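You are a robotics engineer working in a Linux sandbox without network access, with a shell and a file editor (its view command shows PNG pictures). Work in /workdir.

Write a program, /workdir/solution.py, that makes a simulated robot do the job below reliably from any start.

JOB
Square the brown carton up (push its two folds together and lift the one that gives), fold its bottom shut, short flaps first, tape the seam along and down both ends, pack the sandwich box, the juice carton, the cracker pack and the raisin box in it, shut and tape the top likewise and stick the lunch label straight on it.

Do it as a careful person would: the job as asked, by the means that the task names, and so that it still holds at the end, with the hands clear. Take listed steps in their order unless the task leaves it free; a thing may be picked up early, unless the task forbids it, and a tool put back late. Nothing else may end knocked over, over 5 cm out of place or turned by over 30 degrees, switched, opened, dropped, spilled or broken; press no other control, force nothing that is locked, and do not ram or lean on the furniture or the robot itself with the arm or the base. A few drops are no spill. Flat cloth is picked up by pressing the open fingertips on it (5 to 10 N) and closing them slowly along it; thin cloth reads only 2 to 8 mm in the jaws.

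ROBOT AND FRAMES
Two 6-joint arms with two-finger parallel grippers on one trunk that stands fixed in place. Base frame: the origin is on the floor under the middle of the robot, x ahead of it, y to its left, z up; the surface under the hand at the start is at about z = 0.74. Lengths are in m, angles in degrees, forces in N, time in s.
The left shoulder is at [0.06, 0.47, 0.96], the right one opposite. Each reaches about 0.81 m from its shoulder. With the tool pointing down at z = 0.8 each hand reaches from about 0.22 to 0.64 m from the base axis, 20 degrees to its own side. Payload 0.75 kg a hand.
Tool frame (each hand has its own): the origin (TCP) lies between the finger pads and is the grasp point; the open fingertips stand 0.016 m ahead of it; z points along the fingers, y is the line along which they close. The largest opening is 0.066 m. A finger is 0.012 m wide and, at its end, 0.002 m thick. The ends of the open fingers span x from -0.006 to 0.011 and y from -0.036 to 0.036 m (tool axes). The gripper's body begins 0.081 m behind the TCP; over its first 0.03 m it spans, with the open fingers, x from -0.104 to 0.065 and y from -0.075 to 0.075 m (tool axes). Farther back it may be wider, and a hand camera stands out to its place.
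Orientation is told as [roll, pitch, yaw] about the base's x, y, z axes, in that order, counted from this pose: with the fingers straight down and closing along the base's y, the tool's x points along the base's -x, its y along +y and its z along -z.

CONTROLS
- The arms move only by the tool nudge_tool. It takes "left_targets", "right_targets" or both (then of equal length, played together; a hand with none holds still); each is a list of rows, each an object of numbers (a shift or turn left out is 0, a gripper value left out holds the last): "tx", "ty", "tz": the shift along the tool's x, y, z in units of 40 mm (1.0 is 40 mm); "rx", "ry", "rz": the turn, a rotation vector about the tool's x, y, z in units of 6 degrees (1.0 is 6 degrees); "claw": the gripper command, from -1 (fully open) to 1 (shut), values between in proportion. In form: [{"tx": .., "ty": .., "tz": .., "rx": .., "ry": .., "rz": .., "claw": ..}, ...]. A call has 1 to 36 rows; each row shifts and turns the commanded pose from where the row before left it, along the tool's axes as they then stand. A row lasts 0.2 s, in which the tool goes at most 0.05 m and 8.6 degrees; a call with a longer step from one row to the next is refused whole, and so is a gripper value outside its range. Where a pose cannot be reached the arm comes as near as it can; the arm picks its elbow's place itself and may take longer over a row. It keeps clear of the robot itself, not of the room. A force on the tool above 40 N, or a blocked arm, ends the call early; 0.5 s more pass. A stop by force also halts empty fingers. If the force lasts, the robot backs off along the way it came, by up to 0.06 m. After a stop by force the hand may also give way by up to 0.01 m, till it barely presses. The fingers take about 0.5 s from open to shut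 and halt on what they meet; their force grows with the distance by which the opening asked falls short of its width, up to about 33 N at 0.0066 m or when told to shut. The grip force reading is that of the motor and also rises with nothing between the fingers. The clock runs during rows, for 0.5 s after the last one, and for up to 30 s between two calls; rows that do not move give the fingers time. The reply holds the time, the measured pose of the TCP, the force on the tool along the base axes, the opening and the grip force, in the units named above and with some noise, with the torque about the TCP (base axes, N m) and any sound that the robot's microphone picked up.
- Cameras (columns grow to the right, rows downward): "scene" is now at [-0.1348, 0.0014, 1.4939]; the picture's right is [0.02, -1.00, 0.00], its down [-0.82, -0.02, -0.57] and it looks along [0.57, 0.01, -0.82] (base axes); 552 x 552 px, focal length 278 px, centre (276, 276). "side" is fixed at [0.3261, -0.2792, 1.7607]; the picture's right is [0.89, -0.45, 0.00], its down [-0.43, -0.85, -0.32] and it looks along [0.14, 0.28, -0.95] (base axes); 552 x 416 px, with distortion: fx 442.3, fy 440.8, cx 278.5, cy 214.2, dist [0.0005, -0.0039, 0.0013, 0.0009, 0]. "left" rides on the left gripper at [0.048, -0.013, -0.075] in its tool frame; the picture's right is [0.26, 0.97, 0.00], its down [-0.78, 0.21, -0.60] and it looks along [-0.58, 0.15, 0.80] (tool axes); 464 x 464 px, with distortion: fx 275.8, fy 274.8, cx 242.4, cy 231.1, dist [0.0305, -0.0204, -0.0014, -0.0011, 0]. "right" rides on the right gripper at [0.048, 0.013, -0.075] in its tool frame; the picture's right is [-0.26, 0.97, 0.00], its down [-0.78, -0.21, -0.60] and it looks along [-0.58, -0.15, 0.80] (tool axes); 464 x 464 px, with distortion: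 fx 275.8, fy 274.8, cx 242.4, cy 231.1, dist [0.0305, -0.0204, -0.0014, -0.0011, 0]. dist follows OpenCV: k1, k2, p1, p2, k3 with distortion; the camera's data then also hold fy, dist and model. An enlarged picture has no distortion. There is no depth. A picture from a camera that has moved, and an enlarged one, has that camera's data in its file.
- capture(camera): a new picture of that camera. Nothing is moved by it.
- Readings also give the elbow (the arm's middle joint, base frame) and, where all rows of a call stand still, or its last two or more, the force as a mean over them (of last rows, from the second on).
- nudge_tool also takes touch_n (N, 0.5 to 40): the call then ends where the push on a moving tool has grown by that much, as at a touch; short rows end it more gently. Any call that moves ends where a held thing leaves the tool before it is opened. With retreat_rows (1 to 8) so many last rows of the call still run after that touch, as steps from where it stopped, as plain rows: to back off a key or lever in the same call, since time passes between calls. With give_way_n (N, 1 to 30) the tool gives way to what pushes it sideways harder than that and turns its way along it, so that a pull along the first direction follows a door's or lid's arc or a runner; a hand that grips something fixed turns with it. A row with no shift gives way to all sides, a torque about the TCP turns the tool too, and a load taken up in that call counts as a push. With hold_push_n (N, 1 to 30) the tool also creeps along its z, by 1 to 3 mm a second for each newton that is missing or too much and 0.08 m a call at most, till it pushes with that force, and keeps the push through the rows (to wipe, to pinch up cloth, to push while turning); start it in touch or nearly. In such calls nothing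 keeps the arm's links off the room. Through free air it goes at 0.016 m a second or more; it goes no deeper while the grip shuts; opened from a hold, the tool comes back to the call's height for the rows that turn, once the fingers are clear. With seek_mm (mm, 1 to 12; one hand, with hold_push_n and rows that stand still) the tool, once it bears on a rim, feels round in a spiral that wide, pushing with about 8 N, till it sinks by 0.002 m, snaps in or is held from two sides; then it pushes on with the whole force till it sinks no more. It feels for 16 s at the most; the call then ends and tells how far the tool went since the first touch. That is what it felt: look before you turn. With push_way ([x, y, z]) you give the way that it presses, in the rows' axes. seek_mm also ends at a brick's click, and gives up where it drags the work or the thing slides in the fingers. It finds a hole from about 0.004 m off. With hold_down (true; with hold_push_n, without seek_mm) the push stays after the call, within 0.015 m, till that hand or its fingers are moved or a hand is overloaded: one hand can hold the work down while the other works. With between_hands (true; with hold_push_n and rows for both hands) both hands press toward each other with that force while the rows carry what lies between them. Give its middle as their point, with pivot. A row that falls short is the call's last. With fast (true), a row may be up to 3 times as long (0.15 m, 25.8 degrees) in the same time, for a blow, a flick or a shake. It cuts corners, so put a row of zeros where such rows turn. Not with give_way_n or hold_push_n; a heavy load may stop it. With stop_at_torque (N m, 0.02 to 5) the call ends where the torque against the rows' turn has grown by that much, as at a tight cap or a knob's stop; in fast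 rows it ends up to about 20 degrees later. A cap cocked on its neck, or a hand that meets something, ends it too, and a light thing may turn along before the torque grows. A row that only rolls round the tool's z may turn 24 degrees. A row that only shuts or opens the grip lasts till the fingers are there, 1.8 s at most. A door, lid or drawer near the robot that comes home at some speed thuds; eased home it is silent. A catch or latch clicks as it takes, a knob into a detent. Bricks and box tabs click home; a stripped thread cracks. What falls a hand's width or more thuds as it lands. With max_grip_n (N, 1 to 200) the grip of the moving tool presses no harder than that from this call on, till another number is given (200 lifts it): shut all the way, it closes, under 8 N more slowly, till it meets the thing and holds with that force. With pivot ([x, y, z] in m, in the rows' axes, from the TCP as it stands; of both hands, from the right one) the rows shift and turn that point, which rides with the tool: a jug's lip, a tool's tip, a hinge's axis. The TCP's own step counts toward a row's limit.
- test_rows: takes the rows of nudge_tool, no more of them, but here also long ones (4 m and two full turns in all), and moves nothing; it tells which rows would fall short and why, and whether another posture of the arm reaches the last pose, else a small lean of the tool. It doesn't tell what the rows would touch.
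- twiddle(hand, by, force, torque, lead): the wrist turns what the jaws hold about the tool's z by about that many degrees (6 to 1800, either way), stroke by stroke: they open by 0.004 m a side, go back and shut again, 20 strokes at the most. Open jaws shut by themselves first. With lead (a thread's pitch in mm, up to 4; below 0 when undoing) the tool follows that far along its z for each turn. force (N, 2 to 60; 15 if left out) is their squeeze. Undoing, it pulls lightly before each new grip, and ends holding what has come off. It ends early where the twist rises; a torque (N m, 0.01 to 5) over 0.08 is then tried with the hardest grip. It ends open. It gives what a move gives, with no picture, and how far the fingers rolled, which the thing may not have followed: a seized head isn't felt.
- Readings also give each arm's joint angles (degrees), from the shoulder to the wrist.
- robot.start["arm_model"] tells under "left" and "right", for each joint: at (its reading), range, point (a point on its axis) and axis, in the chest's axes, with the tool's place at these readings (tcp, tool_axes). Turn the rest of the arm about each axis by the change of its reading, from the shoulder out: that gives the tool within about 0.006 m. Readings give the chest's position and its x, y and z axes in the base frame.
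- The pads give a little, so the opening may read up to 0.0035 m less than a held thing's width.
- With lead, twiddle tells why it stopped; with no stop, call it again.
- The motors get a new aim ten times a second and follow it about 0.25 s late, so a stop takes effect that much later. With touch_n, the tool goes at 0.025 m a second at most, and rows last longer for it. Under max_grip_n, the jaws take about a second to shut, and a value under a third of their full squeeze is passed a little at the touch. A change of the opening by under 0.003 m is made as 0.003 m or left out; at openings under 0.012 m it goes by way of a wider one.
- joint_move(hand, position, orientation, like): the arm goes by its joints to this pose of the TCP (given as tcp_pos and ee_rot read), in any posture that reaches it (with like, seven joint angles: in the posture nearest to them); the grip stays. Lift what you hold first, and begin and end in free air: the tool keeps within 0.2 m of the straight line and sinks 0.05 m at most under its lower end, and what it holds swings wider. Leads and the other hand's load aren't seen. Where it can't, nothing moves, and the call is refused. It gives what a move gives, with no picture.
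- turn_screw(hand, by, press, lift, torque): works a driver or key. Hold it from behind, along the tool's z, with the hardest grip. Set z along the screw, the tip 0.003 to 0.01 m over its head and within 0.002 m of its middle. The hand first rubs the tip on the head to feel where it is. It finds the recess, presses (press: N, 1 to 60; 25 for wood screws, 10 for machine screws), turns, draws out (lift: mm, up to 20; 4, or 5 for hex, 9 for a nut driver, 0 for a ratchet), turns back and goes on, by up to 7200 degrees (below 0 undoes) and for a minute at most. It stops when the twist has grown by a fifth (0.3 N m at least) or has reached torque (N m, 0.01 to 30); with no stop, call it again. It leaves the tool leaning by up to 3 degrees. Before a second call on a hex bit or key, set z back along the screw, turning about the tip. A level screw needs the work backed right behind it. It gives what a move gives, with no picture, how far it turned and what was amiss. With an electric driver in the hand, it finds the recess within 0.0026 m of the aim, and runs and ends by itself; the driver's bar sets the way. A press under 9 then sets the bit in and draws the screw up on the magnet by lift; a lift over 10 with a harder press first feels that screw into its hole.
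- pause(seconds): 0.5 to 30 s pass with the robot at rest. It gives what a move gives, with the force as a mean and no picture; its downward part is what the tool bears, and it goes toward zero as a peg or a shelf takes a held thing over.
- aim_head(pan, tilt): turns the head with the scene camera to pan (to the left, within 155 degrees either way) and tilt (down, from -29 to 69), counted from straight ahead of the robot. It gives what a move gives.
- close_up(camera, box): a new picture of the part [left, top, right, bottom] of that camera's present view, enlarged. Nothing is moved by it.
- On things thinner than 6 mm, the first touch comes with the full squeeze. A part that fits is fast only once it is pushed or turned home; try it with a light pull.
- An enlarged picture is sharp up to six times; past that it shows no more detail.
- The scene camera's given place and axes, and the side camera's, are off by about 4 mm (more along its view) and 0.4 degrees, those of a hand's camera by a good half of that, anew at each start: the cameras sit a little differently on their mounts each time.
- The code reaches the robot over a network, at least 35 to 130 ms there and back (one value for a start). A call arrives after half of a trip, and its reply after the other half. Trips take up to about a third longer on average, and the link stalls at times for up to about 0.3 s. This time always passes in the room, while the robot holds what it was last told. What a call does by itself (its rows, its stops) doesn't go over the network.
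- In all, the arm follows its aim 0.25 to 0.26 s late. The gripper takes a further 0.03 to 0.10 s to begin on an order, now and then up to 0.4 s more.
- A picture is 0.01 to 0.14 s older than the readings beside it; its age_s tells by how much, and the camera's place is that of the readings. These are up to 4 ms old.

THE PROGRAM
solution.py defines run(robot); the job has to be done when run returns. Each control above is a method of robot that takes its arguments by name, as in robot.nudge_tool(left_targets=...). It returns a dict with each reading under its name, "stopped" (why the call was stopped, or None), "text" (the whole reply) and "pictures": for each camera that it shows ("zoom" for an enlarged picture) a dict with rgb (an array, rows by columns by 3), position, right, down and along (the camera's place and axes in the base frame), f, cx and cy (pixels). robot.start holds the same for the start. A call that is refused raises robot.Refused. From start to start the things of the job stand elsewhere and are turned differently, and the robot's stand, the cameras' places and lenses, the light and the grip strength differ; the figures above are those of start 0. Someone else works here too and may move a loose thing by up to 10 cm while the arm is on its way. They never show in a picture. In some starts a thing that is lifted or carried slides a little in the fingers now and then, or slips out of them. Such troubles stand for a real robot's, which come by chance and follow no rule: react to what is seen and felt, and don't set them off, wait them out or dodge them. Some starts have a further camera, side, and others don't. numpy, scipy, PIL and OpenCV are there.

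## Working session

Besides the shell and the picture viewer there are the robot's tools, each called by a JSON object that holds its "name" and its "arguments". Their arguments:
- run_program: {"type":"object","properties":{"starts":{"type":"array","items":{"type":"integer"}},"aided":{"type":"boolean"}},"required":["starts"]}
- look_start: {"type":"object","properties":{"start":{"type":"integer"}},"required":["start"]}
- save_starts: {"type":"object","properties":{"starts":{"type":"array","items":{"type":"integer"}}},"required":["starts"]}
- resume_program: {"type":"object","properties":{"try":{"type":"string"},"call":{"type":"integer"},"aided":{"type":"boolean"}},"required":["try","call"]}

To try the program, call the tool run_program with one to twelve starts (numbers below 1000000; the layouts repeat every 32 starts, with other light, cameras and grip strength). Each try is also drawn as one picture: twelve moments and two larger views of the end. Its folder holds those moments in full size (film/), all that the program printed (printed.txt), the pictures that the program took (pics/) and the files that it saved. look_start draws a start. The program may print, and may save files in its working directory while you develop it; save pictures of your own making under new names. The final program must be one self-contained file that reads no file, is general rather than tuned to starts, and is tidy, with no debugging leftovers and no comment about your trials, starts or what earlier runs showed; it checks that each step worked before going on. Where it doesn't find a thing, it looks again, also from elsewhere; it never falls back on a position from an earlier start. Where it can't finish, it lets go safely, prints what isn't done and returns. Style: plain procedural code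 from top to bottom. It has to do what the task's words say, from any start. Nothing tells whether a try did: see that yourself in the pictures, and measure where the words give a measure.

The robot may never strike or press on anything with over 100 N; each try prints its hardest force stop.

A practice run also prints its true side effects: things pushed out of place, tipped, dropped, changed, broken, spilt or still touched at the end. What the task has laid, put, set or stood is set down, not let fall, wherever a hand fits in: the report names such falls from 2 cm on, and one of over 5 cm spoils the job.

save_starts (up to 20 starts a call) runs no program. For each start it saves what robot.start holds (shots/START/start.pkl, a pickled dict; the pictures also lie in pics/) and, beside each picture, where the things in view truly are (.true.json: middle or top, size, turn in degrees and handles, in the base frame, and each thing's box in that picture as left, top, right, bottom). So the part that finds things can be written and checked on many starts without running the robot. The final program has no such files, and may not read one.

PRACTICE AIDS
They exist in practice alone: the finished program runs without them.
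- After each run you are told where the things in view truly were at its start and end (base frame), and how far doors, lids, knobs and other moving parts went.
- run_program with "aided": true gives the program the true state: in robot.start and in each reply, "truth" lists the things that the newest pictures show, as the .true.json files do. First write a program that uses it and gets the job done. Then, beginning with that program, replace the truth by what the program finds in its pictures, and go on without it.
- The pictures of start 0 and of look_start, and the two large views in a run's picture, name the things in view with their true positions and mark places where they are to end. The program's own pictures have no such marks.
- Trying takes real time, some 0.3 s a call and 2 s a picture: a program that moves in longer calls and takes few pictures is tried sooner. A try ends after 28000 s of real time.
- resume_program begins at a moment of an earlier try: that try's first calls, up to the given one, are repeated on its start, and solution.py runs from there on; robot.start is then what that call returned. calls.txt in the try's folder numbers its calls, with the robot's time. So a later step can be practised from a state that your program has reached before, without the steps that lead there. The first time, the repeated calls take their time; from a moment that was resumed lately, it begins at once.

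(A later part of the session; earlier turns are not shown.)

```bash
cd /workdir && ls && wc -l src/*.py && cat mk.sh lg.sh dr.sh
```

```text
__pycache__
_e.py
ck
dev.py
dr.sh
dry.py
drylib.py
ed.py
exp.py
lay.py
lg.sh
mk.sh
mont.py
nv.py
off.py
old
pics
pk.py
runs
shots
solution.py
src
start0
t1.py
t2.py
t3.py
t4.py
v
zz.sh
  516 src/00_base.py
  308 src/10_vision.py
  111 src/20_flat.py
  152 src/30_things.py
  177 src/40_carton.py
  264 src/45_square.py
  125 src/50_shut.py
  190 src/55_tape.py
  199 src/60_pack.py
   82 src/80_run.py
 2124 total
#!/bin/bash
# mk.sh 'python settings' [exp.py] : dev build
cd /workdir; cat src/[0-8]*.py dev.py $2 > solution.py; echo "$1" >> solution.py; python3 -m py_compile solution.py && echo built
#!/bin/bash
# lg.sh run fromjob [width]
d=$(ls -d /workdir/runs/*${1} | tail -1); awk "/== ${2:-0} /{f=1} f" $d/log.txt | sed -E 's/  */ /g; s/\[ /[/g; s/ \]/]/g; s/([^0-9])0\.([0-9])/\1.\2/g; s/([0-9])\.0?([] ])/\1\2/g; s/([0-9][0-9]\.[0-9])[0-9]+/\1/g' | cut -c1-${3:-190}
(python3 dry.py 0 1 2 3 4 5 6 7 > /tmp/a.txt 2>&1 &  python3 dry.py 8 9 10 11 12 13 14 15 > /tmp/b.txt 2>&1; wait); cat /tmp/a.txt /tmp/b.txt | sed 's/  */ /g' | grep -E "${1:-layout|\{|<|TROU|Error|File}" | tr '\n' '|' | sed 's/|---/\n/g; s/ ; / /g; s/\[ /[/g; s/ \]/]/g'
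```

```bash
cd /workdir && cat src/00_base.py
```

```text
"""Square up, tape, pack, shut and label a lunch carton with two arms."""
from contextlib import suppress

import cv2
import numpy as np
from scipy.ndimage import map_coordinates
from scipy.spatial.transform import Rotation

X, Y, Z = np.eye(3)
TABLE = 0.74
HANDS = ("left", "right")
SIDE = {"left": -1, "right": 1}
S = {}  # what the program knows: readings, commands, calibration


class Trouble(Exception):
    """A step cannot be done."""


# ---------------------------------------------------------------- geometry

def sind(a):
    return np.sin(np.radians(a))


def cosd(a):
    return np.cos(np.radians(a))


def atand(y, x):
    return np.degrees(np.arctan2(y, x))


def wrap(a, period=360):
    return (a + period / 2) % period - period / 2


def norm(v):
    return float(np.linalg.norm(v))


def unit(v):
    return np.asarray(v, float) / norm(v)


def vec(*v):
    return np.array(v, float)


def rx(a):
    c, s = cosd(a), sind(a)
    return np.array([[1, 0, 0], [0, c, -s], [0, s, c]])


def ry(a):
    c, s = cosd(a), sind(a)
    return np.array([[c, 0, s], [0, 1, 0], [-s, 0, c]])


def rz(a):
    c, s = cosd(a), sind(a)
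    return np.array([[c, -s, 0], [s, c, 0], [0, 0, 1]])


def turn(rotvec):
    return Rotation.from_rotvec(rotvec, degrees=True).as_matrix()


def rotvec(R):
    return Rotation.from_matrix(R).as_rotvec(degrees=True)


def heading(azimuth, tilt=90):
    """A direction at this azimuth, tilted this far from straight down."""
    return vec(cosd(azimuth) * sind(tilt), sind(azimuth) * sind(tilt), -cosd(tilt))


def axes(z, x=None, y=None):
    """Tool axes with the fingers along z, and x or y as near as can be to the given one."""
    z = unit(z)
    if y is not None:
        x = np.cross(y, z)
    x = unit(x - z * np.dot(x, z))
    return np.column_stack([x, np.cross(z, x), z])


def tip_at(point, R):
    """The tool pose that has the fingertips at this point."""
    return point - 0.016 * R[:, 2], R


def blend(a, b, t):
    return a[0] + (b[0] - a[0]) * t, a[1] @ turn(rotvec(a[1].T @ b[1]) * t)


def compose(a, b):
    return a[0] + a[1] @ b[0], a[1] @ b[1]


def inverse(a):
    return -a[1].T @ a[0], a[1].T


def shifted(pose, by):
    return pose[0] + by, pose[1]


# -------------------------------------------------------------- kinematics

DOWN = np.diag([-1.0, 1.0, -1.0])
Q_LOW = vec(-175, -104, 2, -175, -105, -175)
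Q_HIGH = vec(175, 70, 178, 175, 126, 175)
UPPER_ARM = vec(0.05955, 0, 0.3)
FOREARM, HAND = 0.3, 0.1997
SAG = vec(0, 0.11, 0.09, 0.5, 0.2, 0.5)  # degrees per N m of the arm's own weight
GIVE = vec(0.76, 0.22, 0.24, 0.65, 0.2, 5.5)  # degrees per N m from outside
FRICTION = vec(0.08, 0.66, 0.4, 0.14, 0.18, 0.12)  # degrees by which a moving joint trails


def shoulder(hand):
    return vec(0.06, -0.47 * SIDE[hand], 0.96)


def bearing(hand, point):
    d = point - shoulder(hand)
    return atand(d[1], d[0])


def links(hand, q):
    """The joints' axes and places, and the tool's pose."""
    s = SIDE[hand]
    waist = rz(s * q[0])
    upper = waist @ ry(q[1])
    fore = upper @ ry(q[2])
    fork = fore @ rz(s * q[3])
    R = fork @ ry(q[4]) @ rz(s * q[5])
    top = shoulder(hand)
    elbow = top + upper @ UPPER_ARM
    wrist = elbow + FOREARM * fore[:, 2]
    axis = np.array([s * Z, waist[:, 1], waist[:, 1], s * fore[:, 2], fork[:, 1], s * R[:, 2]])
    return axis, np.array([top, top, elbow, wrist, wrist, wrist]), (wrist + HAND * R[:, 2], R)


def forward(hand, q):
    return links(hand, q)[2]


def arm_angles(hand, wrist):
    """The first three joint angles that put the wrist here, or as near as the arm reaches."""
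    d, upper = wrist - shoulder(hand), norm(UPPER_ARM)
    c = np.clip((d @ d - upper ** 2 - FOREARM ** 2) / (2 * upper * FOREARM), -1, 1)
    bend, crook = np.degrees(np.arccos(c)), atand(UPPER_ARM[0], UPPER_ARM[2])
    lift = atand(np.hypot(d[0], d[1]), d[2]) - atand(FOREARM * sind(bend), upper + FOREARM * c) - crook
    return vec(SIDE[hand] * atand(d[1], d[0]), lift, bend + crook)


def postures(hand, pose, margin=0.0):
    """The sets of joint angles that reach this pose."""
    s, wrist = SIDE[hand], pose[0] - HAND * pose[1][:, 2]
    if norm(wrist - shoulder(hand)) > norm(UPPER_ARM) + FOREARM:
        return []
    arm = arm_angles(hand, wrist)
    M = (rz(s * arm[0]) @ ry(arm[1] + arm[2])).T @ pose[1]
    pitch = np.degrees(np.arccos(np.clip(M[2, 2], -1, 1)))
    both = [vec(*arm, s * atand(f * M[1, 2], f * M[0, 2]), f * pitch, s * atand(f * M[2, 1], -f * M[2, 0])) for f in (1, -1)]
    return [q for q in both if np.all(q > Q_LOW + margin) and np.all(q < Q_HIGH - margin)]


def nearest_posture(hand, pose, like):
    found = postures(hand, pose)
    if not found:
        raise Trouble(f"the {hand} hand cannot reach {np.round(pose[0], 3)}")
    return min(found, key=lambda q: np.abs(q - like).sum())


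def ease(hand, poses, pitch=1):
    """The posture from which the arm best follows these poses, and how many degrees it has to spare.

    A wrist that is pitched to the same side as `pitch` is preferred.
    """
    best = (None, -90)
    for first in postures(hand, poses[0]):
        way = [first]
        for pose in poses[1:]:
            way += sorted(postures(hand, pose), key=lambda q: np.abs(q - way[-1]).sum())[:1]
        if len(way) == len(poses):
            way = np.array(way)
            jump = np.abs(np.diff(way, axis=0)).max(initial=0)
            spare = min((way - Q_LOW).min(), (Q_HIGH - way).min(), np.abs(way[:, 4]).min() - 10, way[:, 2].min() - 20, 70 - jump)
            spare = min(spare, 25 if first[4] * pitch > 0 else 18) - np.abs(way[:, [3, 5]]).mean() / 20
            best = max(best, (first, spare), key=lambda b: b[1])
    return best


def droop(hand, q):
    """How far the joints give way under the arm's weight and its load."""
    axis, at, (p, R) = links(hand, q)
    top, elbow, wrist = at[1], at[2], at[3]
    masses = [(1, 0.8, top + 0.75 * (elbow - top)), (2, 1.11, elbow + 0.49 * (wrist - elbow)),
              (4, 0.53, wrist + 0.058 * R[:, 2]), (5, 0.59, wrist + R @ vec(-0.024, 0, 0.112))]
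    torque = np.zeros(6)
    for last, mass, centre in masses:
        torque[:last + 1] += (np.cross(centre - at, -9.81 * mass * Z) * axis).sum(1)[:last + 1]
    mass, centre = S["load"][hand]
    outside = np.cross(p + R @ centre - at, -9.81 * mass * Z) - np.cross(p + R @ S["point"][hand] - at, S["push"][hand])
    return SAG * torque + GIVE * (outside * axis).sum(1)


# ------------------------------------------------------------------ motion

def call(name, **arguments):
    try:
        reply = getattr(S["robot"], name)(**arguments)
    except S["robot"].Refused as refusal:
        raise stop(str(refusal))
    if "left_tcp_pos" in reply:
        S["reading"] = reply
    return reply


def read_joints(hand):
    return np.delete(S["reading"][hand + "_joint angles"], 2)


def read_pose(hand):
    r = S["reading"]
    return np.array(r[hand + "_tcp_pos"]), Rotation.from_euler("xyz", r[hand + "_ee_rot"], degrees=True).as_matrix() @ DOWN


def corrected(hand, q, pose, offset):
    """A pose as read, put right by the offsets of the joints."""
    return compose(compose(forward(hand, q + offset), inverse(forward(hand, q))), pose)


def pose_of(hand):
    """Where the tool truly is."""
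    return corrected(hand, read_joints(hand), read_pose(hand), S["offset"][hand])


def aim_of(hand):
    """Where the tool was last meant to be."""
    return forward(hand, S["aim"][hand])


def width_of(hand):
    return S["reading"][hand + "_gripper_width"]


def force_on(hand):
    return np.array(S["reading"][hand + "_ft_force"])


def begin(robot):
    S.update(robot=robot, reading=robot.start, aim={}, sent={}, lean={}, load={}, offset={}, mount={}, trim={},
             push={}, point={}, order={}, lost={}, things={}, at={}, held={}, holding=None, done=[], doubts=[], head=np.zeros(6), view=None)
    for hand in HANDS:
        S["offset"][hand], S["mount"][hand], S["trim"][hand] = np.zeros(6), np.zeros(6), np.zeros(6)
        S["load"][hand], S["point"][hand] = (0.0, np.zeros(3)), 0.016 * Z
        take_stock(hand)


def take_stock(hand):
    """Start afresh from where the arm has come to rest."""
    S["aim"][hand] = read_joints(hand) + S["offset"][hand]
    S["sent"][hand], S["lean"][hand], S["push"][hand] = read_pose(hand), np.zeros(6), np.zeros(3)
    S["order"][hand], S["lost"][hand] = read_joints(hand), True


def command_for(hand, q):
    """The joint command that brings the arm truly to q, against sag and friction."""
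    order = q - S["offset"][hand] - droop(hand, q) + S["trim"][hand]
    S["lean"][hand] = np.clip(S["lean"][hand] + (order - S["order"][hand]) / 0.15, -1, 1)
    S["aim"][hand], S["order"][hand] = q, order
    return np.clip(order + FRICTION * S["lean"][hand], Q_LOW + 0.2, Q_HIGH - 0.2)


def swing(hand, q):
    """Go by the joints; this also tells the arm its command anew after a stop."""
    order = command_for(hand, q)
    p, R = forward(hand, order)
    angles = Rotation.from_matrix(R @ DOWN).as_euler("xyz", degrees=True)
    reply = call("joint_move", hand=hand, position=p.tolist(), orientation=angles.tolist(),
                 like=np.insert(order, 2, 0).tolist())
    S["sent"][hand], S["lost"][hand] = (p, R), False
    if reply["stopped"]:
        raise stop(reply["stopped"])


def stop(why):
    for hand in HANDS:
        take_stock(hand)
    return Trouble("a hand was stopped: " + why[:90])


def wake(hand):
    if S["lost"][hand]:
        with suppress(Trouble):
            swing(hand, S["aim"][hand])


def row_count(a, b, speed, spin):
    return int(np.ceil(max(norm(b[0] - a[0]) / speed, norm(rotvec(a[1].T @ b[1])) / spin) / 0.2 - 1e-6))


def move(left=None, right=None, speed=0.12, spin=32, rest=0, grip=None, push=None, least=1, **options):
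    """Take one hand or both through these poses on straight lines, pushing with the given forces."""
    ways = {h: [w] if isinstance(w, tuple) else list(w) for h, w in zip(HANDS, (left, right)) if w is not None}
    for h in ways:
        wake(h)
    steps = {h: [] for h in ways}
    last = {h: aim_of(h) for h in ways}
    for goals in zip(*ways.values()):
        n = max([least] + [row_count(last[h], g, speed, spin) for h, g in zip(ways, goals)])
        for h, g in zip(ways, goals):
            steps[h] += [blend(last[h], g, (k + 1) / n) for k in range(n)]
            last[h] = g
    joints, orders = {}, {}
    for h in ways:
        joints[h] = [S["aim"][h]]
        for pose in steps[h]:
            joints[h].append(nearest_posture(h, pose, joints[h][-1]))
    for h in ways:
        orders[h] = []
        pushes = np.linspace(S["push"][h], (push or {}).get(h, S["push"][h]), len(joints[h]))
        for q, S["push"][h] in zip(joints[h][1:], pushes[1:]):
            orders[h].append(forward(h, command_for(h, q)))
        orders[h] += orders[h][-1:] * rest
    play(orders, grip or {}, options)


def play(orders, grip, options):
    lines = {h: [S["sent"][h]] for h in orders}
    for goals in zip(*orders.values()):
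        n = max([1] + [row_count(lines[h][-1], g, 0.24, 42) for h, g in zip(orders, goals)])
        for h, g in zip(orders, goals):
            lines[h] += [blend(lines[h][-1], g, (k + 1) / n) for k in range(n)]
    total = len(next(iter(lines.values()))) - 1
    for first in range(0, total, 36):
        parts = {h: line[first:first + 37] for h, line in lines.items()}
        targets = {h + "_targets": [as_row(a, b, grip.get(h)) for a, b in zip(part, part[1:])] for h, part in parts.items()}
        reply = call("nudge_tool", **targets, **options)
        if reply["stopped"] or "out of reach" in reply["text"]:
            raise stop(reply["stopped"] or "out of reach")
        for h, part in parts.items():
            S["sent"][h] = part[-1]


def as_row(a, b, opening):
    step = np.r_[a[1].T @ (b[0] - a[0]) / 0.04, rotvec(a[1].T @ b[1]) / 6]
    row = dict(zip(("tx", "ty", "tz", "rx", "ry", "rz"), step.tolist()))
    if opening is not None:
        row["claw"] = float(np.clip(1 - 2 * opening / 0.066, -1, 1))
    return row


def go(hand, way, grip=None, push=None, **options):
    move(**{hand: way}, grip=None if grip is None else {hand: grip}, push=None if push is None else {hand: push}, **options)


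def step(hand, by, **options):
    go(hand, shifted(aim_of(hand), by), **options)


def jaws(hand, opening, rows=3, **options):
    """Open or shut the fingers to this width; returns the width they have come to."""
    call("nudge_tool", **{hand + "_targets": [as_row(S["sent"][hand], S["sent"][hand], opening)] * rows}, **options)
    return width_of(hand)



# ------------------------------------------------------ ways through free air

CORNERS = np.array([[i, j, k] for i in (0, 1) for j in (0, 1) for k in (0, 1)], float)
GRIPPER = np.vstack([np.linspace(a, b, 4) * (1, s, 1) for s in (-1, 1) for a, b in (
    ((0, 0, 16), (20, 20, -50)), ((0, 36, 16), (20, 55, -50)), ((0, 36, 16), (-20, 55, -50)), ((20, 76, -74), (20, 10, -74)),
    ((-20, 76, -74), (-20, 10, -74)), ((20, 76, -98), (-20, 76, -98)), ((65, 24, -70), (65, 24, -90)),
    ((-50, 22, -110), (-104, 22, -96)), ((-113, 22, -120), (-60, 22, -137)), ((35, 35, -110), (35, 35, -205)),
    ((-35, 35, -110), (-35, 35, -205)))]) / 1000
HAND_BOXES = np.array([((0, 0, -30), (20, 50, 46)), ((0, 0, -86), (20, 76, 12)), ((-24, 0, -103), (89, 24, 34)), ((0, 0, -155), (35, 35, 50))]) / 1000
FURNITURE = [((vec(0, 0, TABLE - 1), np.eye(3)), vec(2, 2, 1))]
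BODY = [((vec(*middle), np.eye(3)), vec(*half)) for middle, half in (  # the robot's deck, its mast and the feet of its arms
    ((-0.81, 0, -0.165), (1, 2, 1)), ((-0.2, 0, 1.2), (0.08, 0.06, 0.4)),
    ((0.06, -0.47, 0.83), (0.11, 0.09, 0.085)), ((0.06, 0.47, 0.83), (0.11, 0.09, 0.085)))]
HOME = {h: vec(0.22, -0.42 * SIDE[h], 1.24) for h in HANDS}  # a place for the wrist that is clear of everything


def placed(pose, points):
    return pose[0] + points @ pose[1].T


def lattice(low, high):
    """Points all over a box."""
    return np.stack(np.meshgrid(*[np.linspace(a, b, int((b - a) / 0.03) + 2) for a, b in zip(low, high)]), -1).reshape(-1, 3)


def footprint(x, half):
    """Points all over a rectangle, deep enough in the table to tell how far it overlaps a thing."""
    return placed((vec(x[0], x[1], TABLE - 0.1), rz(x[2])), lattice((-half[0], -half[1], 0), (*half, 0))[::2])


def mark(name, pose, low, high):
    """Note a box that the arms have to keep clear of, in the axes of this pose; it reaches down to the floor."""
    low = (*low[:2], -TABLE)
    S["things"][name] = (compose(pose, (np.add(low, high) / 2, np.eye(3))), np.subtract(high, low) / 2)


def take_up(hand, name, points, load=(0.0, np.zeros(3))):
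    """Note that this hand holds a thing that takes up these points in the tool's axes."""
    S["holding"], S["held"], S["load"][hand], S["taken at"] = name, {hand: points}, load, aim_of(hand)
    S["things"].pop(name, None)


def let_go(hand):
    S["holding"], S["held"], S["load"][hand] = None, {}, (0.0, np.zeros(3))


def gap_to(points, boxes):
    """The least distance of the points from these boxes, each given by its pose and half sides."""
    middles, turns, halves = (np.array(part) for part in zip(*[(p, R, half) for (p, R), half in boxes]))
    out = np.abs((points - middles[:, None]) @ turns) - halves[:, None]
    return (np.linalg.norm(np.maximum(out, 0), axis=2) + np.minimum(out.max(2), 0)).min()


def obstacles(hand):
    """The boxes that this hand keeps clear of: the room, the robot's body and its other arm."""
    other = HANDS[hand == "left"]
    _, at, (p, R) = links(other, S["aim"][other])
    arm = [((p + R @ middle, R), half) for middle, half in HAND_BOXES]
    arm.append((((at[2] + at[3]) / 2, axes(at[3] - at[2], x=Z)), vec(0.035, 0.035, 0.17)))
    return FURNITURE + BODY + list(S["things"].values()) + arm


def clearance(hand, q, boxes):
    _, at, pose = links(hand, q)
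    forearm = np.linspace(at[2], at[3], 5) - 0.035 * Z
    return gap_to(np.vstack([placed(pose, GRIPPER), placed(pose, S["held"].get(hand, GRIPPER[:1])), forearm]), boxes)


def wrist_of(hand, q):
    return links(hand, q)[1][3]


def leg(hand, a, b):
    """Postures on the way from a to b, the wrist on a straight line and its joints turning evenly."""
    first, last = wrist_of(hand, a), wrist_of(hand, b)
    count = int(max(np.abs(b - a).max() / 7, norm(last - first) / 0.035)) + 1
    return [np.r_[arm_angles(hand, first + (last - first) * t), (a + (b - a) * t)[3:]] for t in np.arange(1, count + 1) / count]


def route(hand, start, end):
    """The shortest chain of legs that keeps clear of the things, by way of raised postures where needed."""
    stops, boxes = [start, end], obstacles(hand)
    for q in (start, end):
        out = [wrist_of(hand, q) - shoulder(hand) + up * Z for up in (0.06, 0.12, 0.2)]
        wrists = [shoulder(hand) + d * min(1, 0.53 / norm(d)) for d in out] + [HOME[hand]]
        stops += [np.r_[arm_angles(hand, w), q[3:]] for w in wrists]
    gaps = [clearance(hand, q, boxes) for q in stops]
    queue, done = [(0, 0, [])], set()
    while True:
        queue.sort(key=lambda entry: entry[0])
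        cost, at, legs = queue.pop(0)
        if at == 1:
            return legs
        if at in done:
            continue
        done.add(at)
        for to in set(range(len(stops))) - done:
            way = leg(hand, stops[at], stops[to])
            need = min(0.03, gaps[at] - 0.003 if at == 0 else 1, gaps[to] - 0.003 if to == 1 else 1)
            short = max(0, need - min(clearance(hand, q, boxes) for q in way))
            queue.append((cost + len(way) + 2 + 10000 * short, to, legs + way))


def travel(hand, end, grip=None):
    """Go through free air to this posture; the wrist passes its stretched posture only at home, by its joints."""
    wake(hand)
    S["push"][hand] = np.zeros(3)
    if S["aim"][hand][4] * end[4] < 0:
        before, after = (np.r_[arm_angles(hand, HOME[hand]), 0, s * 22 * np.sign(end[4]), end[5]] for s in (-1, 1))
        travel(hand, before, grip)
        swing(hand, after)
    play({hand: [forward(hand, command_for(hand, q)) for q in route(hand, S["aim"][hand], end)]}, {hand: grip}, {})


def approach(hand, poses, grip=None):
    """Travel to the first of these poses, in the posture from which the arm best follows the rest."""
    q = ease(hand, poses, S["aim"][hand][4])[0]
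    if q is None:
        raise Trouble(f"the {hand} hand cannot reach {np.round(poses[-1][0], 3)}")
    travel(hand, q, grip)


def park(*hands, grip=None):
    for hand in hands:
        home = np.r_[arm_angles(hand, HOME[hand]), 0, 100, 0]
        if np.abs(S["aim"][hand] - home).max() > 5:
            travel(hand, home, grip)



def lack(room, wanted):
    """A penalty for having less room than wanted; it grows steeply where hardly any is left."""
    return (max(0.0, wanted - room) ** 2 + 100 * max(0.0, 0.3 * wanted - room) ** 2) * 1e4


def crowding(points, wanted=0.02, but=("carton",)):
    """A penalty for points that come near the things, but for those named."""
    return lack(gap_to(points, [box for name, box in S["things"].items() if name not in but]), wanted)


def strain(hand, poses, handled="carton"):
    """A penalty for poses at the limits of the arm, or with little room round the hand."""
    stretch = max(norm(p - HAND * R[:, 2] - shoulder(hand)) for p, R in poses)
    points = np.vstack([placed(pose, GRIPPER) for pose in poses])
    room = crowding(points, 0.02, (handled,)) + lack(gap_to(points, BODY), 0.02)
    return lack(0.575 - stretch, 0.05) + lack(ease(hand, poses)[1] / 1000, 0.005) + room
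```

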